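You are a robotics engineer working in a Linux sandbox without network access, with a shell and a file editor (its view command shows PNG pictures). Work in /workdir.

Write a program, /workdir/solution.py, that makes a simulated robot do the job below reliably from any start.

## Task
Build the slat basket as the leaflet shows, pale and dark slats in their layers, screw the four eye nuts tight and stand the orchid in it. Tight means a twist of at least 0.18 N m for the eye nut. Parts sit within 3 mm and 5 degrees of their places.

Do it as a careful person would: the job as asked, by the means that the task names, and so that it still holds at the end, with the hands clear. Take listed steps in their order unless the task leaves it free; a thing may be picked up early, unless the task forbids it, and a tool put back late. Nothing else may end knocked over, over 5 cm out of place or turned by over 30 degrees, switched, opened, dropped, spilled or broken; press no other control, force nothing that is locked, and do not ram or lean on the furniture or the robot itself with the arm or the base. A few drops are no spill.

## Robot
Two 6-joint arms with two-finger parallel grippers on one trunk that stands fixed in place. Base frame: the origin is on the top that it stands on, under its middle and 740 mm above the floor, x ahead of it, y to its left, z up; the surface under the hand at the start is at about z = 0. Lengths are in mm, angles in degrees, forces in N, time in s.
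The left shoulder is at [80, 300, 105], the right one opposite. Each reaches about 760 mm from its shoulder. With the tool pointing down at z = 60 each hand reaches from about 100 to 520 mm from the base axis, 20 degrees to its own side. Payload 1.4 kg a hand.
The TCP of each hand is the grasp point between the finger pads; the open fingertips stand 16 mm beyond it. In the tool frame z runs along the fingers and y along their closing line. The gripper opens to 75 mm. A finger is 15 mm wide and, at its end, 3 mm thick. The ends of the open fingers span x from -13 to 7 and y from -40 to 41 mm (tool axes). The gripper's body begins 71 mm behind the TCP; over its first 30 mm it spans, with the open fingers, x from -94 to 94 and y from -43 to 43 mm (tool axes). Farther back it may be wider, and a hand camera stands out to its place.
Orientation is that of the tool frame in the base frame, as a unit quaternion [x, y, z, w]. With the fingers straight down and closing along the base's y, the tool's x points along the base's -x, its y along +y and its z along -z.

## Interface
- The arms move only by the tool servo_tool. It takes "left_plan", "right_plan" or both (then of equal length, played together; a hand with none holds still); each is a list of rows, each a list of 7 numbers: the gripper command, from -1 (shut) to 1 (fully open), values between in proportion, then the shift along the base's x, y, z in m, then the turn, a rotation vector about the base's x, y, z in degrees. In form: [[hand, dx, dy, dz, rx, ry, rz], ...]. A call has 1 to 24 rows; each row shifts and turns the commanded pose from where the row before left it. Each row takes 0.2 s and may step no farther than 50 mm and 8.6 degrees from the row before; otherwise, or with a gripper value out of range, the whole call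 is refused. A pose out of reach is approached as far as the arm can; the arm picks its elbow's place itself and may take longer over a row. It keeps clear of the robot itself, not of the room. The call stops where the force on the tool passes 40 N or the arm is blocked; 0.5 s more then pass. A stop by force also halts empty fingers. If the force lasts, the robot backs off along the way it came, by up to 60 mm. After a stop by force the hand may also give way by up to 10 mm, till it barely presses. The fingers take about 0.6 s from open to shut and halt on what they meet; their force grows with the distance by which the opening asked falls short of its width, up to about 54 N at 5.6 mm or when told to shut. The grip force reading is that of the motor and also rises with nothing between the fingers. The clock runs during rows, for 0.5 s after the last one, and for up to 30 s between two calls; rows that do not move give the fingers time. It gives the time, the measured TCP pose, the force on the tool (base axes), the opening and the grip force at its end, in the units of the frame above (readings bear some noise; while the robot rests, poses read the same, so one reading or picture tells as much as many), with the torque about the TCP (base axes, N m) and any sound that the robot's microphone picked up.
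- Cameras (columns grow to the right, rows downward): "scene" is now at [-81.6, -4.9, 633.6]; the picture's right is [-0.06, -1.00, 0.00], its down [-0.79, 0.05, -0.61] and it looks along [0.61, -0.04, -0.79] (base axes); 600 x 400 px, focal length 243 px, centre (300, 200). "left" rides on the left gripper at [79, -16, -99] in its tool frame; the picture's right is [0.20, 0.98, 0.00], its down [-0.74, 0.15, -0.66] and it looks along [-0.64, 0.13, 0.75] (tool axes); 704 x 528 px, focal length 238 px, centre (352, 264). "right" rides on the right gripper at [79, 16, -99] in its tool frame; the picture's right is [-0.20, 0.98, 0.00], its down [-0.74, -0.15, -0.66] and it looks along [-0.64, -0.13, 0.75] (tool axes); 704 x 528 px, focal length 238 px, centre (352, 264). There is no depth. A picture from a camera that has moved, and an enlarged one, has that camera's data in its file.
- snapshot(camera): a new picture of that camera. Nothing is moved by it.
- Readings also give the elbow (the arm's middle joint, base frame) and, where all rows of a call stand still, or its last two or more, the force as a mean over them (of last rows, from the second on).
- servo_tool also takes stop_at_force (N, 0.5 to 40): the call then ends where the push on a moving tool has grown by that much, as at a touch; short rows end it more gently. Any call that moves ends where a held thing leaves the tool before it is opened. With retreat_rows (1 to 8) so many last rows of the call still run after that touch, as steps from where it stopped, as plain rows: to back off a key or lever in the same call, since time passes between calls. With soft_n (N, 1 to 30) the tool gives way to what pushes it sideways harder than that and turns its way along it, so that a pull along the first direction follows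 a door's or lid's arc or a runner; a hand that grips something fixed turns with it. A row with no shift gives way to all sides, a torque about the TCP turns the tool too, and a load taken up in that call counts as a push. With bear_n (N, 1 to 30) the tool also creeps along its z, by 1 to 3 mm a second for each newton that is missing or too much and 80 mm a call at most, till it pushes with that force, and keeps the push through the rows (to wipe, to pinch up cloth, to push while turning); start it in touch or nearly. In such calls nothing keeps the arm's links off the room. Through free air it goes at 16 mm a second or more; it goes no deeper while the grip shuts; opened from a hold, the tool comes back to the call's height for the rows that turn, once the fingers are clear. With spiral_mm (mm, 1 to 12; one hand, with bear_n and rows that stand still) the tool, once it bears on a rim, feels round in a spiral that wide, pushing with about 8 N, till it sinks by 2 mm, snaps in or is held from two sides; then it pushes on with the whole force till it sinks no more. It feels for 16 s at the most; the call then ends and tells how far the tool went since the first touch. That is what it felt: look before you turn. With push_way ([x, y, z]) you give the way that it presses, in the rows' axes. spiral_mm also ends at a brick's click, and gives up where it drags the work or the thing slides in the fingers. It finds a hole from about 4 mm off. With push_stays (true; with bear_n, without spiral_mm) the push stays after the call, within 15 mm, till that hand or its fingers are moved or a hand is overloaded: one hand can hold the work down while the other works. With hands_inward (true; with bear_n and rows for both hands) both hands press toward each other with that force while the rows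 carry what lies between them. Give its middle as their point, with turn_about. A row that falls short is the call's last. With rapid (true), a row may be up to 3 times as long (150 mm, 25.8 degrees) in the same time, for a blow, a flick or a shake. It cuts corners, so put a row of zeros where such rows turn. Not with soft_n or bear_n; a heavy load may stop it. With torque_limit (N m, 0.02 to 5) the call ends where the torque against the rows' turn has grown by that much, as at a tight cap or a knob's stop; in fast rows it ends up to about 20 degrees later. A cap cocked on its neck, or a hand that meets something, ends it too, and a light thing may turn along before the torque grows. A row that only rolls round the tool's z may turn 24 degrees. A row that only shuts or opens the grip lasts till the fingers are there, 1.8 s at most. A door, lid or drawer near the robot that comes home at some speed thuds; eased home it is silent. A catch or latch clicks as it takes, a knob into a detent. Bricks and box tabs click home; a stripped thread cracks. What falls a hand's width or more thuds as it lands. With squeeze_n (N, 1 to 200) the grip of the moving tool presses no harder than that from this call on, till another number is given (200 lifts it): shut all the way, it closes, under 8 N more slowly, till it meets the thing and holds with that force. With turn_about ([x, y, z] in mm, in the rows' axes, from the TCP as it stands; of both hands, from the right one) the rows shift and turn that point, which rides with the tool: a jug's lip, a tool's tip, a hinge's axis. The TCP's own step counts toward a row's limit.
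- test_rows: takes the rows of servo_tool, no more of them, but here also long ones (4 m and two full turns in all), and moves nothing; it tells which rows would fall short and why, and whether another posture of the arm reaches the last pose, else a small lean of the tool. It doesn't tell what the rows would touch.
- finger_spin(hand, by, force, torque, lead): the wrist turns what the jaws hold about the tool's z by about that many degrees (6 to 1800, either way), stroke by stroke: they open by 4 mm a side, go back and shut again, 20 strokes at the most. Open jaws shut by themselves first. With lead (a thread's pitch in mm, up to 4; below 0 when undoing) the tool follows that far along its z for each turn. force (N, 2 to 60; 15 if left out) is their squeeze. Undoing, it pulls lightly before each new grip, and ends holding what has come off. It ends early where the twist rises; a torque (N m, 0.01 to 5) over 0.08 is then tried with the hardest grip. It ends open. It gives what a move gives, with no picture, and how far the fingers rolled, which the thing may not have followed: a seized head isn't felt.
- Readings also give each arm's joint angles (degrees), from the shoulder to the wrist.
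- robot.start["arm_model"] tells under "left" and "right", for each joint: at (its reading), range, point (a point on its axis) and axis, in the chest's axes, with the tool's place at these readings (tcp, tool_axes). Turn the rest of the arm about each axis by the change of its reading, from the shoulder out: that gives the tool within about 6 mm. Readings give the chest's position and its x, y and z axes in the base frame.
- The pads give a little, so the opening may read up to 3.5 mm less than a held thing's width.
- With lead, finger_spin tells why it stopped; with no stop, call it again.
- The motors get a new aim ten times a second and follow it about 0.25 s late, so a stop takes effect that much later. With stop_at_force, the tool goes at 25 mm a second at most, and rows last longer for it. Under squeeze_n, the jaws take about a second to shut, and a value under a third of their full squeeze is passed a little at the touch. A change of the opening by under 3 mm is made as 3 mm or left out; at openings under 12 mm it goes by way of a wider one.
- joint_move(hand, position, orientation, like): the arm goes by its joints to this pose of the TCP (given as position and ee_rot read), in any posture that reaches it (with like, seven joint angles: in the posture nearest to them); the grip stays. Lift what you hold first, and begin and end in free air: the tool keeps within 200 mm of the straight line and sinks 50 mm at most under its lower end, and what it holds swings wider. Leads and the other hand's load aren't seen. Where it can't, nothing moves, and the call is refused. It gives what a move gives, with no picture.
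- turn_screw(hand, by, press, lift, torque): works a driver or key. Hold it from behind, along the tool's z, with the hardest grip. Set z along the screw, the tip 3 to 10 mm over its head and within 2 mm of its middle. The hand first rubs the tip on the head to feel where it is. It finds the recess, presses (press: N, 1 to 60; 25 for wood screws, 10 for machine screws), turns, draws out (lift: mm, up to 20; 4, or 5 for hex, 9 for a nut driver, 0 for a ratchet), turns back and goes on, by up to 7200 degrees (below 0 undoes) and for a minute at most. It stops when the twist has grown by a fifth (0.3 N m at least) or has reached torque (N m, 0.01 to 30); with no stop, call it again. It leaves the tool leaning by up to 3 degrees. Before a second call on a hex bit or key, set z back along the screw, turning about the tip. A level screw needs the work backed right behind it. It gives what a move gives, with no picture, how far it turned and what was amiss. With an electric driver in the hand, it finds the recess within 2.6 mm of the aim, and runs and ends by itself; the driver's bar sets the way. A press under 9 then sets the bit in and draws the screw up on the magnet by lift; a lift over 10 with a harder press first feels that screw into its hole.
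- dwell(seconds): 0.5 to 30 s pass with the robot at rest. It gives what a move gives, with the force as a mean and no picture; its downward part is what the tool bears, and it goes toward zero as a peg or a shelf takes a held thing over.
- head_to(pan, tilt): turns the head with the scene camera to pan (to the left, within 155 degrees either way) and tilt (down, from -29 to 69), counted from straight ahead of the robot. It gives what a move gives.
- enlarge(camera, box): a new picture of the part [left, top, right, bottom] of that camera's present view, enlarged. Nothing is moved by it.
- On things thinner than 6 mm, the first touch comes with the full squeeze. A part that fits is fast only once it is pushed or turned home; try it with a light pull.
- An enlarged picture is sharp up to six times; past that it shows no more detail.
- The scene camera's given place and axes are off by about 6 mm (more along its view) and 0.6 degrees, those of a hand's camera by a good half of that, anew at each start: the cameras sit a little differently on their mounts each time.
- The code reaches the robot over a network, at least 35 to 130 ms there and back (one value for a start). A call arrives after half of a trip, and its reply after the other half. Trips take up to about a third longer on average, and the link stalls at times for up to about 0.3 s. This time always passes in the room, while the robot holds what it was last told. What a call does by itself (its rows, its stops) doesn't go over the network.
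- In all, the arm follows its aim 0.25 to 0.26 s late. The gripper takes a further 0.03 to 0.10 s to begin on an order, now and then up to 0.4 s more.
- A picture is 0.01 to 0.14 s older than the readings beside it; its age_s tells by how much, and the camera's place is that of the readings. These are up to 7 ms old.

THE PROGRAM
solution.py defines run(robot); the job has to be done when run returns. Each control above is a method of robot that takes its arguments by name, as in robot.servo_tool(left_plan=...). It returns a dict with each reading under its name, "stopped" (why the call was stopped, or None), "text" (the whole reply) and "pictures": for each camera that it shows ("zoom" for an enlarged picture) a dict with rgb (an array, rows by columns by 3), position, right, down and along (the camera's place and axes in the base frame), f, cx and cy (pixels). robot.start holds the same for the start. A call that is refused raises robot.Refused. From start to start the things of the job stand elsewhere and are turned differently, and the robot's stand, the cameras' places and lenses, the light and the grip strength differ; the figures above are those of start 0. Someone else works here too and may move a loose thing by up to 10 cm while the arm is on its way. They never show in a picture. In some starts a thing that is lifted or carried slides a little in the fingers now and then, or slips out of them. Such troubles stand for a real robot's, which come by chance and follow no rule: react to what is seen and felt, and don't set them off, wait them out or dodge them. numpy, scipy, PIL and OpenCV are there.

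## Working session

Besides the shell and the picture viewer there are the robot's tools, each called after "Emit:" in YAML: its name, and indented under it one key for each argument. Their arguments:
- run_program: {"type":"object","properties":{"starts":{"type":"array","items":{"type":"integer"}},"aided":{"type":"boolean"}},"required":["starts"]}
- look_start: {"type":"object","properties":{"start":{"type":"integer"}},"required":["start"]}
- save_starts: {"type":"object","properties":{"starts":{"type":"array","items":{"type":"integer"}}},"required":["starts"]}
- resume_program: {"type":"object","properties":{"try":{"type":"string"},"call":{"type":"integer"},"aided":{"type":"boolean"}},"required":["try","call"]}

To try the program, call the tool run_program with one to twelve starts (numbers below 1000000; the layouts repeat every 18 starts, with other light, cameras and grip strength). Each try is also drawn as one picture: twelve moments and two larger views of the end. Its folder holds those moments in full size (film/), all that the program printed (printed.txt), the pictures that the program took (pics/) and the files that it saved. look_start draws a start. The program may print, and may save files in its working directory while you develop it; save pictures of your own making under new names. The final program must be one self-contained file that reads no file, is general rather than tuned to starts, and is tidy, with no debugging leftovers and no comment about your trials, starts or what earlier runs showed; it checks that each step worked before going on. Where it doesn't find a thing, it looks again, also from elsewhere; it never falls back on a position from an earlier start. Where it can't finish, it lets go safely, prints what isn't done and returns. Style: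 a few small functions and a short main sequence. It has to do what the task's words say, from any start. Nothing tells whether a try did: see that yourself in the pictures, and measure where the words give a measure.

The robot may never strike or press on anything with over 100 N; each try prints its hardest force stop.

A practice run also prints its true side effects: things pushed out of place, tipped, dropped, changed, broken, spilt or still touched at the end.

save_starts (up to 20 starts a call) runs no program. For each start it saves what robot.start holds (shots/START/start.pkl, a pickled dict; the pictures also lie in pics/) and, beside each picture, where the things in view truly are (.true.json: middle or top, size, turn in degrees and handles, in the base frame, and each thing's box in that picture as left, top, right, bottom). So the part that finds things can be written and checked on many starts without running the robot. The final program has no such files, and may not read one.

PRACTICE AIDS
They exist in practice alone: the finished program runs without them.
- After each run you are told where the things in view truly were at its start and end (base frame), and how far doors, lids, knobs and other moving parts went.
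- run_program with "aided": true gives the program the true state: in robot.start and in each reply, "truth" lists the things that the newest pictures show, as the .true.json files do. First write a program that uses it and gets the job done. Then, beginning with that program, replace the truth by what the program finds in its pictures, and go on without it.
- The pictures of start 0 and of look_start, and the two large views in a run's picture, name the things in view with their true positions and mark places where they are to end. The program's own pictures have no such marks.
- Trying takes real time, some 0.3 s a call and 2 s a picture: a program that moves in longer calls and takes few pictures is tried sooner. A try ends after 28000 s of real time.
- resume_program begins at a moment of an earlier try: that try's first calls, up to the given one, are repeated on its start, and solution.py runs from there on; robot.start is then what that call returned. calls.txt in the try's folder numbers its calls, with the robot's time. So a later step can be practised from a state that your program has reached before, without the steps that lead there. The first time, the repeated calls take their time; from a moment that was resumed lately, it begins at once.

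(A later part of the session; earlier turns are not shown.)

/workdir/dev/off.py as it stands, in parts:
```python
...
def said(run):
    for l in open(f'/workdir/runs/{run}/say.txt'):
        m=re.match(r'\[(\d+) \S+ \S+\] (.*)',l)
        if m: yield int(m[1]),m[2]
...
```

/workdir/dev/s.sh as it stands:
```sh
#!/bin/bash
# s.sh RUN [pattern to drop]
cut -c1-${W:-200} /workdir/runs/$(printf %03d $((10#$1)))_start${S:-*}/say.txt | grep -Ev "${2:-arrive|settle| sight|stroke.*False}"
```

```bash
cd /workdir; S=66 W=210 dev/s.sh 36 "cal|find_jig|arrive|settle|tips|saved|sight|File|\^\^|^ |^$|stroke|step|touch|probe|down|Mishap" | awk '/DONE lay slat 14$/{q=1} q' | head -100
```

```text
[704 1565s 2512r] DONE lay slat 14
[704 1565s 2514r] move eye nut right 0.87 [ 194.02 -163.56] [ 364.42 -306.33   25.  ] [0.   3.18] 45.0 27.0 True
[708 1576s 2519r]   seen [('eye ', [195.0, -165.0], 0.64)]
[708 1576s 2519r]  confirm 0.64 [ 0.7 -1.3 -0. ] 5.3 0.48
[712 1584s 2523r]  pick right [ 0.71 -1.08  0.33] 27.0
[721 1611s 2544r] move eye nut right 0.31 [ 364.42 -306.33] [ 316.93 -165.5   153.8 ] [-2.57 11.26] 24.0 5.4 True
[725 1620s 2548r]   seen [('eye ^', [363.0, -304.0], 0.7), ('eye ', [528.0, -313.0], 0.66)]
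[725 1620s 2548r]  confirm 1.0 [-1.12  2.38  0.  ] 25.0 0.01
[729 1628s 2552r]  pick right [0.47 0.21 1.53] 5.3
[731 1630s 2555r]  held 0.98 40 [ 1.69  0.08 -0.21 -0.12  0.43  0.  ]
[734 1638s 2562r]  held 0.98 40 [-0.92  0.2   0.7  -0.16 -0.01  0.  ]
[747 1661s 2590r]  held 1.0 40 [ 0.22  0.1  -0.3   0.63  0.99 -0.  ]
[836 1859s 2783r] stop right stopped in row 6 (right hand): the torque grew by the amount asked; the commanded pose is now the measured one
[841 1864s 2791r]  tight 2028.83 0.52
[843 1867s 2793r] DONE screw on eye nut 1
[843 1867s 2795r] move eye nut right 0.6 [ 453.61 -488.49] [ 364.42 -306.33   25.  ] [0.   3.18] 45.0 27.0 True
[846 1875s 2800r]   seen [('eye ', [453.0, -487.0], 0.71)]
[846 1875s 2800r]  confirm 0.72 [-0.54  1.63  0.  ] 5.3 0.08
[851 1885s 2804r]  pick right [-0.32  0.6   0.79] 27.0
[859 1905s 2820r] move eye nut right 0.43 [ 364.42 -306.33] [316.56 -41.5  153.8 ] [-2.57 11.26] 24.0 5.4 True
[863 1914s 2825r]   seen [('eye ^', [362.0, -306.0], 0.7), ('eye ', [529.0, -313.0], 0.66)]
[863 1914s 2825r]  confirm 1.0 [-2.49  0.77  0.  ] 25.0 0.01
[869 1924s 2831r]  pick right [-0.66 -0.48 -1.13] 5.3
[871 1927s 2834r]  held 1.0 40 [ 1.63  0.03 -1.25 -0.46  0.6   0.  ]
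[874 1936s 2845r]  held 1.0 40 [ 0.29  0.05 -0.24  0.06 -0.27 -0.  ]
[890 1965s 2876r]  held 1.0 40 [-0.49  0.28  0.14  0.78  0.97 -0.  ]
[987 2183s 3142r] stop right stopped in row 7 (right hand): the torque grew by the amount asked; the commanded pose is now the measured one
[990 2186s 3147r]  tight 2214.1 0.44
[992 2189s 3149r] DONE screw on eye nut 2
[992 2189s 3166r] move eye nut right 3.21 [ 528.66 -312.84] [ 359.9  -349.35    5.3 ] [-0.39 -4.12] 18.0 27.0 False
[995 2205s 3175r]   seen [('orch', [654.0, -394.0], 0.96), ('eye ', [527.0, -313.0], 0.75), ('eye ', [592.0, -285.0], 0.65)]
[995 2205s 3175r]  confirm 0.79 [-1.41 -0.07  0.  ] 5.3 0.15
[1000 2214s 3180r]  pick right [ 0.03  0.1  -1.12] 28.9
[1006 2229s 3188r] move eye nut right 3.07 [ 359.9  -349.35] [ 364.42 -306.33   25.  ] [0.   1.69] 40.0 27.0 True
[1011 2245s 3196r]   seen [('eye ', [359.0, -348.0], 0.7)]
[1011 2245s 3196r]  confirm 1.0 [-0.51  1.32  0.  ] 5.3 1.56
[1017 2254s 3201r]  pick right [-0.6   0.14 -0.8 ] 27.0
[1025 2277s 3217r] move eye nut right 0.32 [ 364.42 -306.33] [ 440.93 -165.13  153.8 ] [-3.77 11.18] 28.0 5.4 True
[1029 2286s 3221r]   seen [('eye ^', [362.0, -305.0], 0.7)]
[1029 2286s 3221r]  confirm 1.0 [-2.67  1.55  0.  ] 25.0 0.01
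[1033 2294s 3225r]  pick right [0.78 0.14 0.22] 5.3
[1035 2297s 3229r]  held 1.0 40 [ 3.55 -0.06 -0.43 -0.33  0.84  0.  ]
[1037 2302s 3234r]  held 0.52 40 [-6.41  0.11  3.83  0.98  0.19 -0.02]
[1124 2472s 3442r]  held 0.8 40 [ 4.96  0.44 -4.71  1.11  1.88 -0.  ]
[1209 2665s 3645r] stop right stopped in row 5 (right hand): the torque grew by the amount asked; the commanded pose is now the measured one
[1221 2677s 3663r]  tight 1976.43 0.04
[1223 2680s 3664r] DONE screw on eye nut 3
[1223 2680s 3706r] move eye nut right 3.55 [ 591.54 -284.81] [ 364.42 -306.33    5.3 ] [-0.  -8.5] 46.0 27.0 False
[1227 2718s 3719r]   seen [('orch', [654.0, -395.0], 0.93), ('eye ', [590.0, -285.0], 0.52)]
[1227 2718s 3719r]  confirm 0.71 [-1.43 -0.65  0.  ] 5.3 0.11
[1233 2728s 3723r]  pick right [-0.56  0.89 -0.68] 27.0
[1240 2743s 3732r] move eye nut right 0.96 [ 364.42 -306.33] [ 349.44 -391.31    5.3 ] [ 0.   -2.49] 10.0 27.0 False
[1245 2758s 3738r]   seen [('eye ', [366.0, -304.0], 0.6)]
[1245 2758s 3738r]  confirm 1.0 [1.44 2.32 0.  ] 5.3 0.38
[1250 2766s 3742r]  pick right [ 0.33 -0.83 -0.2 ] 27.0
[1256 2782s 3751r] move eye nut right 0.59 [ 349.44 -391.31] [ 364.42 -306.33   25.  ] [0.   3.18] 45.0 27.0 True
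[1259 2786s 3753r]   seen [('eye ', [350.0, -391.0], 0.73)]
[1259 2786s 3753r]  confirm 1.0 [0.86 0.32 0.  ] 5.3 0.07
[1263 2793s 3756r]  pick right [ 0.26 -0.67  0.54] 27.0
[1266 2802s 3762r] stop right stopped in row 7 (right hand): the held thing left the tool; the commanded pose is now the measured one
[1326 2915s 3891r] move eye nut right 9.34 [ 415.88 -225.58] [ 304.46 -304.24    5.3 ] [  1.76 -24.71] 20.51 18.0 False
[1329 2941s 3900r]   seen [('eye ', [417.0, -227.0], 0.45)]
[1329 2941s 3900r]  confirm 0.71 [ 1.47 -1.82  0.  ] 5.3 0.03
[1329 2941s 3915r] move eye nut right 10.66 [ 417.35 -227.4 ] [ 304.46 -304.24    5.3 ] [  1.76 -24.71] 20.51 18.0 False
[1332 2962s 3923r]   seen [('eye ', [415.0, -226.0], 0.74)]
[1332 2962s 3923r]  confirm 0.74 [-2.1   1.16  0.  ] 5.3 1.91
[1332 2962s 3944r] move eye nut right 10.42 [ 415.25 -226.25] [ 304.46 -304.24    5.3 ] [  1.76 -24.71] 20.51 18.0 False
[1335 2985s 3954r]   seen [('eye ', [417.0, -226.0], 0.45)]
[1335 2985s 3954r]  confirm 0.74 [ 1.72 -0.07  0.  ] 5.3 1.53
[1335 2985s 3972r] move eye nut right 12.0 [ 416.97 -226.31] [ 304.46 -304.24    5.3 ] [  1.76 -24.71] 20.51 18.0 False
[1338 3007s 3980r]   seen [('eye ', [416.0, -226.0], 0.73)]
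[1338 3007s 3980r]  confirm 0.74 [-1.    0.26  0.  ] 5.3 2.99
[1338 3007s 4000r] move eye nut right 13.28 [ 415.96 -226.05] [ 274.48 -303.19    5.3 ] [  1.76 -24.71] 20.51 18.0 False
[1341 3030s 4007r]   seen []
[1341 3030s 4028r] move eye nut right 13.56 [ 415.96 -226.05] [ 304.46 -304.24    5.3 ] [  1.76 -24.71] 20.51 18.0 False
[1343 3047s 4034r]   seen []
[1343 3047s 4054r] move eye nut right 13.65 [ 415.96 -226.05] [ 304.46 -304.24    5.3 ] [  1.76 -24.71] 20.51 18.0 False
[1345 3064s 4061r]   seen [('eye ', [417.0, -227.0], 0.45)]
[1345 3064s 4061r]  confirm 0.74 [ 0.88 -0.53  0.  ] 5.3 0.87
[1345 3064s 4075r] move eye nut right 12.6 [ 416.85 -226.58] [ 304.46 -304.24    5.3 ] [  1.76 -24.71] 20.51 18.0 False
[1348 3084s 4085r]   seen [('eye ', [415.0, -226.0], 0.76)]
[1348 3084s 4085r]  confirm 0.76 [-1.7   0.61  0.  ] 5.3 2.04
[1348 3084s 4130r] move eye nut right 8.24 [ 415.15 -225.97] [ 364.42 -306.33    5.3 ] [ 0.   -6.52] 32.0 27.0 False
[1350 3119s 4142r]   seen []
[1350 3119s 4185r] move eye nut right 8.55 [ 415.15 -225.97] [ 364.42 -306.33    5.3 ] [  0.   -25.36] 25.0 18.0 False
[1352 3150s 4196r]   seen []
[1352 3150s 4236r] move eye nut right 9.94 [ 415.15 -225.97] [ 364.42 -306.33    5.3 ] [ 0.   -7.71] 40.0 27.0 False
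[1354 3182s 4249r]   seen []
[1354 3182s 4287r] move eye nut right 9.96 [ 415.15 -225.97] [ 364.42 -306.33    5.3 ] [ 0.   -6.52] 32.0 27.0 False
[1356 3213s 4301r]   seen []
[1357 3218s 4303r] stop right ['right hand out of reach, approached as far as the arm can: row 20 (row 20: joint 4 at its end (1 is at the shoulder); short by 6.0 mm and 0.0 degrees)']
[1415 3326s 4437r] move eye nut right 11.17 [ 415.15 -225.97] [ 364.42 -306.33    5.3 ] [  0.   -25.36] 25.0 18.0 False
[1417 3360s 4450r]   seen []
[1417 3360s 4482r] move eye nut right 11.74 [ 415.15 -225.97] [ 364.42 -306.33    5.3 ] [ 0.   -6.52] 32.0 27.0 False
[1419 3392s 4495r]   seen []
[1419 3392s 4525r] move eye nut right 12.38 [ 415.15 -225.97] [ 364.42 -306.33    5.3 ] [ 0.   -7.71] 40.0 27.0 False
[1421 3423s 4536r]   seen []
[1421 3423s 4561r] move eye nut right 12.49 [ 415.15 -225.97] [ 364.42 -306.33    5.3 ] [ 0.   -6.52] 32.0 27.0 False
[1423 3450s 4571r]   seen []
[1423 3450s 4600r] move eye nut right 13.69 [ 415.15 -225.97] [ 364.42 -306.33    5.3 ] [ 0.   -7.71] 40.0 27.0 False
```

```bash
cd /workdir; for s in 50 51 52 53 54 61 62 63 64 65 66 67; do echo "== $s"; grep -E "stop (left|right)|RESYNC|LEANT" runs/036_start$s/say.txt | grep -v "torque grew" | cut -c1-230; done
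```

```text
== 50
[497 1106s 1857r] stop right stopped in row 20 (right hand): the held thing left the tool; the commanded pose is now the measured one
[904 2001s 2787r] stop right stopped in row 13 (right hand): the held thing left the tool; the commanded pose is now the measured one
[1628 3668s 4591r] stop right stopped in row 8 (right hand): the held thing left the tool; the commanded pose is now the measured one
== 51
[428 959s 1849r] stop left ["left hand out of reach, approached as far as the arm can: row 3 (row 3: the arm would meet the robot's body; short by 4.0 mm and 0.0 degrees)"]
== 52
[334 654s 1120r] stop right ['right hand out of reach, approached as far as the arm can: row 2 (row 2: joint 4 at its end (1 is at the shoulder); short by 5.0 mm and 1.0 degrees)']
[335 654s 1120r] stop right ['right hand out of reach, approached as far as the arm can: row 1 (row 1: joint 4 at its end (1 is at the shoulder); short by 4.0 mm and 0.0 degrees)']
== 53
[861 1911s 2690r] RESYNC 10.92 1.39
== 54
== 61
[587 1322s 2030r] stop right stopped in row 11 (right hand): the held thing left the tool; the commanded pose is now the measured one
[984 2221s 2921r] stop left stopped in row 9 (left hand): the held thing left the tool; the commanded pose is now the measured one
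== 62
[417 844s 1374r] stop left stopped in row 6 (left hand): the held thing left the tool; the commanded pose is now the measured one
[1101 2692s 3738r] stop right ['right hand out of reach, approached as far as the arm can: row 10 (row 10: joint 4 at its end (1 is at the shoulder); short by 3.0 mm and 0.0 degrees)']
[1104 2734s 3798r] stop right ['right hand out of reach, approached as far as the arm can: row 8 (row 8: joint 4 at its end (1 is at the shoulder); short by 4.0 mm and 0.0 degrees)']
== 63
== 64
== 65
== 66
[362 776s 1380r] stop left ["left hand out of reach, approached as far as the arm can: row 10 (row 10: the arm would meet the robot's body; short by 15.0 mm and 2.0 degrees)"]
[421 926s 1781r] stop left ["left hand out of reach, approached as far as the arm can: row 10 (row 10: the arm would meet the robot's body; short by 16.0 mm and 2.0 degrees)"]
[552 1208s 2180r] stop left ["left hand out of reach, approached as far as the arm can: row 1 (row 1: the arm would meet the robot's body; short by 8.0 mm and 2.0 degrees)"]
[624 1393s 2333r] stop right stopped in row 4 (right hand): the held thing left the tool; the commanded pose is now the measured one
[1266 2802s 3762r] stop right stopped in row 7 (right hand): the held thing left the tool; the commanded pose is now the measured one
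[1357 3218s 4303r] stop right ['right hand out of reach, approached as far as the arm can: row 20 (row 20: joint 4 at its end (1 is at the shoulder); short by 6.0 mm and 0.0 degrees)']
[1428 3516s 4655r] stop right ['right hand out of reach, approached as far as the arm can: row 18 (row 18: joint 4 at its end (1 is at the shoulder); short by 5.0 mm and 0.0 degrees)']
== 67
[208 374s 644r] stop left ["left hand out of reach, approached as far as the arm can: row 16 (row 16: the arm would meet the robot's body; short by 4.0 mm and 0.0 degrees)"]
[325 682s 1181r] stop right stopped in row 10 (right hand): the force on the tool changed by as much as was asked; the commanded pose now lies on the row's line, as far along as the tool got
[344 737s 1265r] RESYNC 11.21 1.32
```

```bash
cd /workdir; cat > /tmp/t.py <<'E'
import sys; sys.path.insert(0,'/workdir/dev'); from off import *
for s in (50,61,62,66):
    L=list(said(f'036_start{s}'));G={n:(name,kw,r) for n,name,kw,r in log(f'036_start{s}') if not name.startswith('note')}
    for k,(n,l) in enumerate(L):
        if 'left the tool' in l and l.startswith('stop'):
            hand=l.split()[1];mv=[(m,x) for m,x in L[:k] if x.startswith('move')][-1];pk=[(m,x) for m,x in L[:k] if x.startswith(' pick')][-1];r=G[n][2]
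            print(s,n,mv[1],'| pick at',pk[0],round(G[pk[0]][2]['time'],1),'drop',round(r['time'],1),np.round(r[hand+'_position']),r[hand+'_width'],r.get('sound'))
            print('    next:',[x for m,x in L[k:] if x.startswith('move')][0])
E
python3 /tmp/t.py
```

```text
50 497 move dark slat right 3.26 [ 469.42 -327.16] [ 352.   -393.01    7.  ] [20.64 13.76] 20.21 17.2 False | pick at 494 1098.4 drop 1106.0 [ 378. -386.   62.] 0.0 None
    next: move dark slat right 0.49 [ 384.06 -387.35] [385.76 -40.6  112.8 ] [-1.17 13.73] 25.95 17.2 True
50 904 move eye nut right 0.62 [202.71 -23.5 ] [ 366.98 -308.03   25.  ] [0.   3.18] 45.0 27.0 True | pick at 901 1989.2 drop 2001.1 [ 366. -335.  123.] 0.0 None
    next: move eye nut right 5.49 [ 599.91 -526.79] [ 392.01 -356.26    5.3 ] [ 2.65 -7.02] 40.0 27.0 False
50 1628 move orchid right 1.83 [ 561.31 -383.44] [ 386.18 -102.6    35.8 ] [-4.31 74.16] 34.81 50.5 True | pick at 1627 3665.1 drop 3667.7 [ 535. -379.   95.] 16.4 None
    next: move orchid left 4.67 [663.09 433.97] [202.71 -23.5    0.  ] [-1.11 71.97] 57.0 50.5 False
61 587 move eye nut right 2.24 [ 538.18 -108.69] [301.18  36.83   5.3 ] [ 0.   -0.01] 25.0 27.0 False | pick at 586 1318.6 drop 1321.7 [ 521. -115.   60.] 0.0 None
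    next: move eye nut right 2.08 [593.59 -86.57] [246.91  34.39   5.3 ] [ 0.   -7.71] 40.0 27.0 False
61 984 move eye nut left 0.75 [246.91  34.39] [383.43 372.28  25.  ] [0.   3.18] 45.0 27.0 True | pick at 983 2218.7 drop 2220.9 [223.  31.  70.] 0.0 None
    next: move eye nut left 0.75 [227.09  43.64] [383.43 372.28  25.  ] [0.   3.18] 45.0 27.0 True
62 417 move pale slat left 4.7 [428.24 424.62] [ 447.31 -105.16   98.8 ] [-45.31  12.93] 40.01 17.2 True | pick at 414 839.8 drop 844.1 [466. 355.  91.] 0.0 None
    next: move pale slat left 4.22 [473.48 357.1 ] [ 447.31 -105.16   98.8 ] [-45.31  12.93] 40.07 17.2 True
66 624 move dark slat right 1.06 [ 265.66 -312.32] [378.56 -41.31 112.8 ] [20.64 13.76] 20.0 17.2 True | pick at 621 1388.1 drop 1392.6 [ 297. -293.   79.] 0.0 None
    next: move dark slat right 0.4 [ 276.3  -317.02] [378.56 -41.31 112.8 ] [ 0.64 13.76] 20.0 17.2 True
66 1266 move eye nut right 0.59 [ 349.44 -391.31] [ 364.42 -306.33   25.  ] [0.   3.18] 45.0 27.0 True | pick at 1263 2793.0 drop 2802.3 [ 366. -322.   64.] 0.0 None
    next: move eye nut right 9.34 [ 415.88 -225.58] [ 304.46 -304.24    5.3 ] [  1.76 -24.71] 20.51 18.0 False
```

```bash
cd /workdir/dev; ls; wc -l src/*.py; ls /workdir /workdir/runs 2>/dev/null | head -80
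```

```text
armfit.py
ba.py
base.py
data.py
devlib.py
e.py
e1.py
e2.py
e3.py
e4.py
ed.py
fits.pkl
fits2.pkl
go.py
gt.py
gt2.py
jig.py
kin.py
m1.py
maps.py
mk.py
mont.py
nutlib.txt
off.py
p.npy
rec.py
s.sh
src
src_032
src_036
st
t.py
t2.py
truejig.py
vis.py
  211 src/10_geometry.py
  244 src/20_vision.py
  279 src/30_things.py
  293 src/40_arm.py
  223 src/50_site.py
  128 src/60_survey.py
  306 src/70_handling.py
   86 src/80_basket.py
  141 src/82_nuts.py
   26 src/85_orchid.py
   89 src/90_main.py
 2026 total
/workdir:
dev
pics
runs
shots
solution.py
start0

/workdir/runs:
002_start1
003_start0
004_start2
005_start0
006_start0
006_start18
006_start7
007_start0
008_start0
009_start0
010_start0
011_start2
011_start4
011_start7
012_start0
012_start13
012_start2
012_start4
012_start7
012_start8
013_start1
013_start10
013_start11
013_start12
013_start14
013_start15
013_start16
013_start17
013_start3
013_start5
013_start6
013_start9
014_start0
015_start0
016_start0
017_start0
018_start0
019_start0
020_start0
021_start0
022_start0
023_start0
024_start0
025_start0
026_start0
027_start0
028_start0
029_start0
030_start0
031_start0
032_start19
032_start20
032_start21
032_start22
032_start23
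032_start24
033_start19
034_start25
034_start26
034_start27
034_start28
034_start29
034_start30
034_start31
034_start32
034_start33
034_start34
035_start35
035_start37
035_start40
035_start43
```

```bash
cd /workdir/dev; cat src/00*.py src/10_geometry.py src/20_vision.py 2>/dev/null
```

```text
"""Builds the slat basket, screws its eye nuts tight and stands the orchid in it.

Lengths are in mm. Poses are 4 x 4 matrices, in the base frame unless told otherwise.
"""
import copy
import itertools

import cv2
import numpy as np
from scipy.spatial.transform import Rotation as Rot


class Mishap(Exception):
    """A step that did not work."""


# ---------------------------------------------------------------- geometry

AXES, DEG = np.eye(3), np.pi / 180


def rx(a):
    c, s = np.cos(a), np.sin(a)
    return np.array([[1, 0, 0], [0, c, -s], [0, s, c]])


def ry(a):
    c, s = np.cos(a), np.sin(a)
    return np.array([[c, 0, s], [0, 1, 0], [-s, 0, c]])


def rz(a):
    c, s = np.cos(a), np.sin(a)
    return np.array([[c, -s, 0], [s, c, 0], [0, 0, 1]])


def pose(R=AXES, p=(0, 0, 0)):
    T = np.eye(4)
    T[:3, :3], T[:3, 3] = R, p
    return T


def shift(x=0.0, y=0.0, z=0.0):
    return pose(p=(x, y, z))


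def level(x, y, z, yaw):
    return pose(rz(yaw), (x, y, z))


def inv(T):
    return pose(T[:3, :3].T, -T[:3, :3].T @ T[:3, 3])


def apply(T, P):
    return np.asarray(P, float) @ T[:3, :3].T + T[:3, 3]


def nudge(d):
    """The pose of a shift d[:3] and a rotation vector d[3:]."""
    return pose(Rot.from_rotvec(d[3:]).as_matrix(), d[:3])


def twist(T):
    return np.r_[T[:3, 3], Rot.from_matrix(T[:3, :3]).as_rotvec()]


def heading(T):
    return np.arctan2(T[1, 0], T[0, 0])


def apart(A, B):
    return np.linalg.norm(A[:3, 3] - B[:3, 3])


def turned(A, B):
    return np.linalg.norm(twist(inv(A) @ B)[3:])


def between(A, B, share):
    """The pose at this share of the straight way from A to B."""
    return A @ nudge(share * twist(inv(A) @ B))


def unit(v):
    return v / (np.linalg.norm(v, axis=-1, keepdims=True) + 1e-9)


def grid(*ranges):
    return np.array(list(itertools.product(*ranges)), float)


def circle(radius, z=0.0, count=24):
    a = np.arange(count) * 2 * np.pi / count
    return np.c_[radius * np.cos(a), radius * np.sin(a), np.full(count, z)]


def corners(box):
    """The corners of a box given as middle and half size."""
    return box[:3] + box[3:6] * grid(*3 * [(-1, 1)])


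def spread(mm, degrees):
    """The information of a pose that is known this well along and about each axis."""
    return np.diag(np.r_[np.ones(3) * mm, np.ones(3) * degrees * DEG] ** -2.0)


# ---------------------------------------------------------------- the arms' build

SIDE = {"left": 1.0, "right": -1.0}
FOOT = {hand: np.array([60.0, 300.0 * side, 105.0]) for hand, side in SIDE.items()}
UPPER, FORE, WRIST, HAND, CRANK, FORE_BEND = 264.0, 252.3, 74.0, 166.3, 44.0, 13.76 * DEG
LOW = np.array([-148.0, -88.0, 2.0, -88.0, 2.0, -118.0]) * DEG
HIGH = np.array([173.0, 118.0, 175.0, 88.0, 178.0, 118.0]) * DEG
OPEN, TIP, LENS = 75.0, 16.0, {hand: [79, -16 * side, -101] for hand, side in SIDE.items()}
FINGER = np.array([[16, -4, 6.5, 3], [6, -12.5, 7, 5], [-12, -25, 7.5, 11], [-39, -45, 8, 22], [-58, -85, 8, 27],
                   [-70, -85, 8, 23]])  # cuts through a finger: z, least x, most x, thickness
PALM = np.array([[-37, 0, -82, 57, 43, 19], [-44, 0, -115, 33, 33, 14]], float)


def chain(hand, q):
    """The places and axes of the six joints, and the tool's pose, at the joint angles q."""
    s, R = SIDE[hand], rz(-SIDE[hand] * q[0])
    shoulder = FOOT[hand] + 20.0 * R[:, 0]
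    elbow = shoulder + UPPER * (R @ ry(q[1]))[:, 2]
    wrist = elbow + FORE * (R @ ry(q[1] + q[2] - FORE_BEND))[:, 2]
    W = R @ ry(q[1] + q[2] + q[3])
    H = W @ rx(-s * (q[4] - np.pi / 2)) @ rz(-s * q[5])
    knuckle = wrist + WRIST * W[:, 2]
    places = np.array([FOOT[hand], shoulder, elbow, wrist, knuckle, knuckle])
    axes = np.array([-s * AXES[2], R[:, 1], R[:, 1], R[:, 1], -s * W[:, 0], -s * H[:, 2]])
    return places, axes, pose(H, knuckle + H @ [CRANK, 0, HAND])


def fk(hand, q):
    return chain(hand, q)[2]


def ik(hand, T):
    """The joint angles for a tool pose; beyond the links' length the elbow comes out straight."""
    s = SIDE[hand]
    knuckle = T[:3, 3] - T[:3, :3] @ [CRANK, 0, HAND] - FOOT[hand]
    azimuth = np.arctan2(knuckle[1], knuckle[0])
    R = rz(-azimuth) @ T[:3, :3]
    pitch = np.arctan2(R[0, 2], R[2, 2]) % (2 * np.pi)
    r, z = np.hypot(*knuckle[:2]) - 20.0 - WRIST * np.sin(pitch), knuckle[2] - WRIST * np.cos(pitch)
    bend = np.arccos(np.clip((r * r + z * z - UPPER ** 2 - FORE ** 2) / (2 * UPPER * FORE), -1, 1))
    lift = np.arctan2(r, z) - np.arctan2(FORE * np.sin(bend), UPPER + FORE * np.cos(bend))
    return np.array([-s * azimuth, lift, bend + FORE_BEND, pitch - lift - bend - FORE_BEND,
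                     np.pi / 2 + s * np.arcsin(np.clip(R[1, 2], -1, 1)), -s * np.arctan2(R[1, 0], R[1, 1])])


def leeway(q):
    """Degrees left to the nearest joint limit or to a nearly straight elbow."""
    return min((q - LOW).min(), (HIGH - q).min(), q[2] - FORE_BEND - 0.25) / DEG


def camera_gap(hand, q):
    """How far the hand's camera is from where the robot keeps it off its own upper arm."""
    places, _, T = chain(hand, q)
    return np.linalg.norm(np.linspace(places[1], places[2], 12) - apply(T, LENS[hand]), axis=1).min() - 80


def weight_torques(hand, q):
    """What the links' weight puts on each joint, in N m."""
    places, axes, T = chain(hand, q)
    middles = np.array([places[1:3].mean(0), places[2:4].mean(0), places[3], places[4], apply(T, [-35, 0, -95])])
    borne = np.array([1.4, 1.0, 0.4, 0.4, 0.7]) * (np.arange(6)[:, None] <= [1, 2, 2, 3, 5])
    lever = borne @ middles - borne.sum(1, keepdims=True) * places
    return -9.81e-3 * (axes[:, 0] * lever[:, 1] - axes[:, 1] * lever[:, 0])


def pointing(yaw, tilt, lean=0.0):
    """The tool's axes with the fingers tilted from straight down toward this yaw (degrees)."""
    return rz(yaw * DEG) @ ry((180 - tilt) * DEG) @ rx(lean * DEG)


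def finger_cut(z, count):
    """Points round the cut at z through the finger on the +y side, with shut jaws."""
    least, most, thick = (np.interp(-z, -FINGER[:, 0], FINGER[:, k]) for k in (1, 2, 3))
    return grid(np.linspace(least, most, count), (0, thick), [z])


def both_fingers(points, opening):
    one = points + np.eye(points.shape[1])[1] * opening / 2
    return one, one * (1 - 2 * np.eye(points.shape[1])[1])


def hand_hulls(opening):
    """The gripper as convex parts in the tool's frame."""
    parts = [np.r_[finger_cut(a, 2), finger_cut(b, 2)] for a, b in zip(FINGER[:, 0], FINGER[1:, 0])]
    return [f for part in parts for f in both_fingers(part, opening)] + [corners(box) for box in PALM]


def balls(points, radius):
    return np.c_[points, np.full(len(points), radius)]


FINGER_BALLS = balls(np.concatenate([finger_cut(z, 3 + int(16 - z) // 9) for z in (16, 12, 7, 1, *range(-6, -71, -8))]), 0)
PALM_BALLS = np.r_[balls(grid(np.linspace(-86, 6, 8), np.linspace(-35, 35, 6), (-79, -93)), 9),
                   balls(grid([-44], [0], (-115, -140, -165)), 36)]


def hand_balls(hand, opening):
    """The gripper, its camera and the camera's boom as balls in the tool's frame."""
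    boom = np.linspace([-14, 0, -125], LENS[hand], 12)
    return np.r_[(*both_fingers(FINGER_BALLS, opening), PALM_BALLS, balls(boom, 8), balls(boom[-1:], 17))]


def link_balls(places):
    return balls(np.concatenate([np.linspace(a, b, 6) for a, b in zip(places[1:4], places[2:5])]), 48)


# ---------------------------------------------------------------- pictures

TABLE, PALE, DARK, GREY, LEAF, BLACK, SHADE, LIGHT, ANY = range(9)
HUES = np.array([[0.0, 0.0], [0.29, 0.22], [0.45, 0.15], [0.11, -0.12], [-0.2, 0.6]], np.float32)


def chroma(rgb, blur=0.8):
    light = np.log(cv2.GaussianBlur(rgb.astype(np.float32), (0, 0), blur) + 4)
    return light[..., :2] - light[..., 1:]


def table_hue(rgb):
    """The hue of the table, which is the greenest large thing under a hand."""
    hue = chroma(rgb, 1.5)[:220].reshape(-1, 2)
    return np.median(hue[hue[:, 0] < np.percentile(hue[:, 0], 30) + 0.04], axis=0)


def given_pose(picture):
    axes = Rot.from_matrix(np.array([picture["right"], picture["down"], picture["along"]]).T)
    return pose(axes.as_matrix(), picture["position"])


def pixels(image, uv):
    flat = uv.reshape(-1, uv.shape[-2], 2).astype(np.float32)
    out = cv2.remap(image, flat[..., 0], flat[..., 1], cv2.INTER_LINEAR, borderMode=cv2.BORDER_REPLICATE)
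    return out.reshape(uv.shape[:-1] + image.shape[2:])


class Lens:
    """A camera at its pose, and the parts of its picture that are hidden."""

    def __init__(self, picture, camera):
        self.f, self.centre = picture["f"], np.array([picture["cx"], picture["cy"]]) - 0.5
        self.pose, self.hidden = camera, np.zeros(picture["rgb"].shape[:2], np.uint8)

    def project(self, P):
        return self.f * P[..., :2] / np.maximum(P[..., 2:], 1.0) + self.centre

    def spots(self, P):
        """Where points of the base frame lie in the picture."""
        return self.project(apply(inv(self.pose), P))

    def rays(self, uv):
        return np.concatenate([(uv - self.centre) / self.f, np.ones_like(uv[..., :1])], -1)

    def ground(self, uv, z):
        """Where the rays of these pixels come down to the height z."""
        rays = self.rays(np.asarray(uv, float)) @ self.pose[:3, :3].T
        return self.pose[:3, 3] + rays * (z - self.pose[2, 3]) / np.minimum(rays[..., 2:], -1e-3)

    def shows(self, uv, border=3):
        h, w = self.hidden.shape
        u, v = np.moveaxis(np.round(np.clip(uv, -1, 9999)).astype(int), -1, 0)
        inside = (u >= border) & (v >= border) & (u < w - border) & (v < h - border)
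        return inside & (self.hidden[v.clip(0, h - 1), u.clip(0, w - 1)] == 0)

    def hide(self, points, margin=1.0):
        """Leave out what the hull of these points covers, widened by a margin (mm)."""
        P = apply(inv(self.pose), points)
        P = P[P[:, 2] > 5]
        if len(P) > 2:
            hull = cv2.convexHull(np.clip(self.project(P), -9999, 9999).astype(np.int32))
            cv2.fillConvexPoly(self.hidden, hull, 1)
            cv2.polylines(self.hidden, [hull], True, 1, int(min(2 * margin * self.f / P[:, 2].mean(), 200)) + 3)


class View(Lens):
    """A picture, with each pixel's likeness to the table, the two woods, grey things, leaves and black mesh, and its shade."""

    def __init__(self, picture, camera, tint):
        super().__init__(picture, camera)
        self.rgb = picture["rgb"].astype(np.float32)
        hue = chroma(self.rgb) - tint
        far = np.stack([((hue[..., 0] - a) / 0.06) ** 2 + ((hue[..., 1] - b) / 0.09) ** 2 for a, b in HUES])
        like = np.exp(-0.5 * np.minimum(far - far.min(0), 40)).astype(np.float32)
        like, light = like / like.sum(0), self.rgb.mean(-1)
        table = np.median(np.append(light[like[TABLE] > 0.7], 90))
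        mesh = cv2.GaussianBlur(cv2.morphologyEx(light, cv2.MORPH_OPEN, np.ones((5, 5))), (0, 0), 0.8) / table
        red = np.clip((self.rgb[..., 0] - self.rgb[..., 1]) / table / 0.08 - 0.5, 0, 1)
        black, shade = np.clip((0.54 - mesh) / 0.2, 0, 1) * (1 - red) * (1 - like[LEAF]), -np.log(self.rgb[..., 0] + 8)
        self.like = np.dstack([*like, black, shade]).astype(np.float32)

    def lens(self):
        """The view without its picture, which takes much room."""
        lens = Lens({"f": self.f, "cx": 0, "cy": 0, "rgb": self.rgb}, self.pose)
        lens.centre, lens.hidden = self.centre, self.hidden
        return lens

    def tone(self, tone, uv):
        return pixels(self.like[..., tone], uv)


# ---------------------------------------------------------------- outlines
# A rim is a point on a body's outline, the outline's direction there and the way out of the body.

BEVEL = 1.0


def first_hit(boxes, eye, rays):
    """For each ray, the run to the first box (rows: middle, half size, tone) and that box's tone."""
    rays = np.where(np.abs(rays) < 1e-9, 1e-9, rays)[:, None]
    a, b = (boxes[:, :3] - boxes[:, 3:6] - eye) / rays, (boxes[:, :3] + boxes[:, 3:6] - eye) / rays
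    near, far = np.minimum(a, b).max(-1), np.maximum(a, b).min(-1)
    near = np.where((near < far) & (far > 0), near, np.inf)
    run = near.min(1)
    return run, np.where(np.isfinite(run), boxes[near.argmin(1), 6], TABLE).astype(int)


def rounded(core, way, hint, radius, eye):
    """The rims where the line of sight grazes a round edge about these core points."""
    out = unit(np.cross(way, core - eye))
    out = out * np.where((out * hint).sum(-1, keepdims=True) < 0, -1, 1)
    return np.stack([core + radius * out, np.broadcast_to(way, core.shape), out], 1)


def box_rims(box, eye, step, thin):
    """A box's outline, but for the edges behind a face that is seen under a thinner angle than this."""
    middle, half = box[:3], box[3:6] - BEVEL
    beyond = {(axis, sign): sign * (eye[axis] - middle[axis]) - half[axis] for axis in range(3) for sign in (-1, 1)}
    out, far = [np.zeros((0, 3, 3))], np.linalg.norm(eye - middle)
    for (axis, i, j), si, sj in itertools.product(itertools.permutations(range(3)), (-1, 1), (-1, 1)):
        if beyond[i, si] > 0 >= beyond[j, sj] and (j != 2 or 2 * half[j] * beyond[i, si] > thin * far ** 2):
            t = np.linspace(1.5 - half[axis], half[axis] - 1.5, max(3, int(2 * half[axis] / step)))
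            corner = si * AXES[i] + sj * AXES[j]
            out.append(rounded(middle + corner * half + t[:, None] * AXES[axis], AXES[axis], corner, BEVEL, eye))
    return np.concatenate(out)


def cone_rims(foot, top, radii, eye, count):
    """The two sides of an upright cylinder or slim cone."""
    core, side = np.linspace(foot, top, count), np.cross(AXES[2], np.subtract(foot, eye))
    return np.concatenate([rounded(core, AXES[2], s * side, np.linspace(*radii, count)[:, None], eye) for s in (-1, 1)])


def end_rims(radius, z, up, eye, count=36):
    """The round edge of a body's upper (up = 1) or lower (-1) end, where it is part of the outline."""
    out, core = circle(1, 0, count), circle(radius, z, count)
    keep = (((eye - core) * out).sum(1) > 0) != (up * (eye[2] - z) > 0)
    return rounded(core, np.cross(AXES[2], out), out + up * AXES[2], 0, eye)[keep]


def normals(view, X, rims):
    """Rims of a body at X (camera frame): their places, their pixels and their outward ways in the picture."""
    P = apply(X, rims[:, 0])
    uv = view.project(P)
    along, outward = (view.project(P + 0.1 * rims[:, k] @ X[:3, :3].T) - uv for k in (1, 2))
    n = unit(along[:, ::-1] * [1, -1])
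    return P, uv, n * np.sign((n * outward).sum(1, keepdims=True))


def outline(view, X, boxes, posts=(), step=4.0, first=0):
    """The visible rims of boxes (from the first on) and grey posts at X, with the tones inside and outside of them."""
    eye = inv(X)[:3, 3]
    parts = [(box_rims(box, eye, step, 4.0 / view.f), box[6]) for box in boxes[first:]]
    parts += [(cone_rims(foot, top, (radius, radius), eye, 7), GREY) for foot, top, radius in posts]
    rims = np.concatenate([r for r, _ in parts])
    inner = np.concatenate([np.full(len(r), tone, int) for r, tone in parts])
    P, uv, n = normals(view, X, rims)
    keep = (P[:, 2] > 20) & view.shows(uv) & (first_hit(boxes, eye, rims[:, 0] + 0.6 * rims[:, 2] - eye)[0] > 0.99)
    outer = [first_hit(boxes, eye, view.rays(uv + (s + 0.5 * view.f / P[:, 2:]) * n) @ X[:3, :3])[1] for s in (0.5, 3.0)]
    keep &= (outer[0] == outer[1]) & (outer[0] != inner)
    return rims[keep], inner[keep], outer[0][keep]


def plain_outline(view, X, rims, tone, outer=ANY):
    P = apply(X, rims[:, 0])
    keep = (P[:, 2] > 20) & view.shows(view.project(P))
    return rims[keep], np.full(keep.sum(), tone), np.broadcast_to(outer, len(rims))[keep]


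def contrast(view, uv, n, inner, outer, offsets):
    """How well each rim's two tones meet at these offsets along its normal, from 0 to 1."""
    def tones(steps):
        return sum(pixels(view.like, uv[:, None] + (offsets + s)[:, None] * n[:, None]) for s in steps) / len(steps)

    within, beyond, rows = tones((-1.2, -2.4)), tones((1.2, 2.4)), np.arange(len(uv))
    darker = (beyond - within)[..., SHADE] / 0.25
    other = np.select([outer[:, None] == each for each in (ANY, SHADE, LIGHT)],
                      [1 - beyond[rows, :, inner], darker.clip(0, 1), (-darker).clip(0, 1)],
                      beyond[rows, :, np.minimum(outer, GREY)])
    return within[rows, :, inner] * other


def match(view, uv, n, inner, outer, reach):
    """The offset of the picture's edge from each rim, and a weight for it."""
    offsets, near = np.arange(-reach, reach + 0.01, 0.5), np.arange(-2.5, 2.51, 0.25)
    good = contrast(view, uv, n, inner, outer, offsets)
    rough = offsets[(good * np.exp(-0.5 * (offsets / reach) ** 2)).argmax(1)]
    line = uv[:, None] + (rough[:, None] + near)[..., None] * n[:, None]
    change = pixels(view.rgb, line + 0.7 * n[:, None]) - pixels(view.rgb, line - 0.7 * n[:, None])
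    on_table = (outer == TABLE) | (outer == ANY) & (view.tone(TABLE, line[:, -1]) > 0.5)
    slope = np.where((on_table & (inner < GREY))[:, None], change[..., 1] - change[..., 0], np.linalg.norm(change, axis=-1))
    slope = np.maximum(slope - 0.55 * slope.max(1, keepdims=True), 0) + 1e-9
    offset = rough + (slope * near).sum(1) / slope.sum(1)
    return offset, good.max(1) * (good.max(1) > 0.25) * view.shows(uv + offset[:, None] * n)


class Fit:
    """A body moved from a guess till its edges lie on the picture's.

    prior is the information on the guess in the body's frame. Gives the pose, the information
    that the picture added, the number of rims in view and the share of them that was found."""

    def __init__(self, view, guess, edges, prior, reaches=(8, 4, 2)):
        start = X = inv(view.pose) @ guess
        self.gained, self.share, self.count = np.zeros((6, 6)), 0.0, 0
        for reach in reaches:
            rims, inner, outer = edges(view, X)
            if len(rims) < 8:
                self.share = 0.0
                break
            _, uv, n = normals(view, X, rims)
            offset, weight = match(view, uv, n, inner, outer, reach)
            for scale in reach * np.array([0.7, 0.4, 0.3, 0.3]):
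                P = apply(X, rims[:, 0])
                miss = offset + ((uv - view.project(P)) * n).sum(1)
                g = view.f / P[:, 2:] * np.c_[n, -(n * P[:, :2]).sum(1) / P[:, 2]] @ X[:3, :3]
                J, w = np.c_[g, np.cross(rims[:, 0], g)], weight / (1 + (miss / scale) ** 2) ** 2
                self.gained = J.T @ (w[:, None] * J)
                X = X @ nudge(np.linalg.solve(self.gained + prior, J.T @ (w * miss) - prior @ twist(inv(start) @ X)))
            self.share, self.count = np.mean((weight > 0) & (np.abs(miss) < 0.75 * reach)), len(rims)
        self.seen, self.pose = X, view.pose @ X


def best_fit(view, guesses, edges, prior, reaches=(8, 4, 2)):
    return max((Fit(view, guess, edges, prior, reaches) for guess in guesses), key=lambda fit: fit.share)


def slide(view, guess, edges, reach):
    """Swing a body about the camera by up to reach pixels, to where its outline falls best on the picture."""
    X = inv(view.pose) @ guess
    rims, inner, outer = edges(view, X)
    if len(rims) < 8:
        return guess
    some = slice(None, None, len(rims) // 250 + 1)
    _, uv, n = normals(view, X, rims[some])
    moves, rows = grid(*2 * [np.arange(-reach, reach + 1, 2.0)]), np.arange(len(uv))
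    soft = cv2.GaussianBlur(view.like, (0, 0), 1.5)
    own = pixels(soft, (uv - 3 * n)[:, None] + moves)[rows, :, inner[some]]
    other = pixels(soft, (uv + 3 * n)[:, None] + moves)[rows, :, np.minimum(outer[some], GREY)]
    a, b = unit(view.rays(uv.mean(0) + np.array([[0, 0], moves[(own * other).sum(0).argmax()]])))
    return view.pose @ nudge(np.r_[0, 0, 0, np.cross(a, b)]) @ X
```

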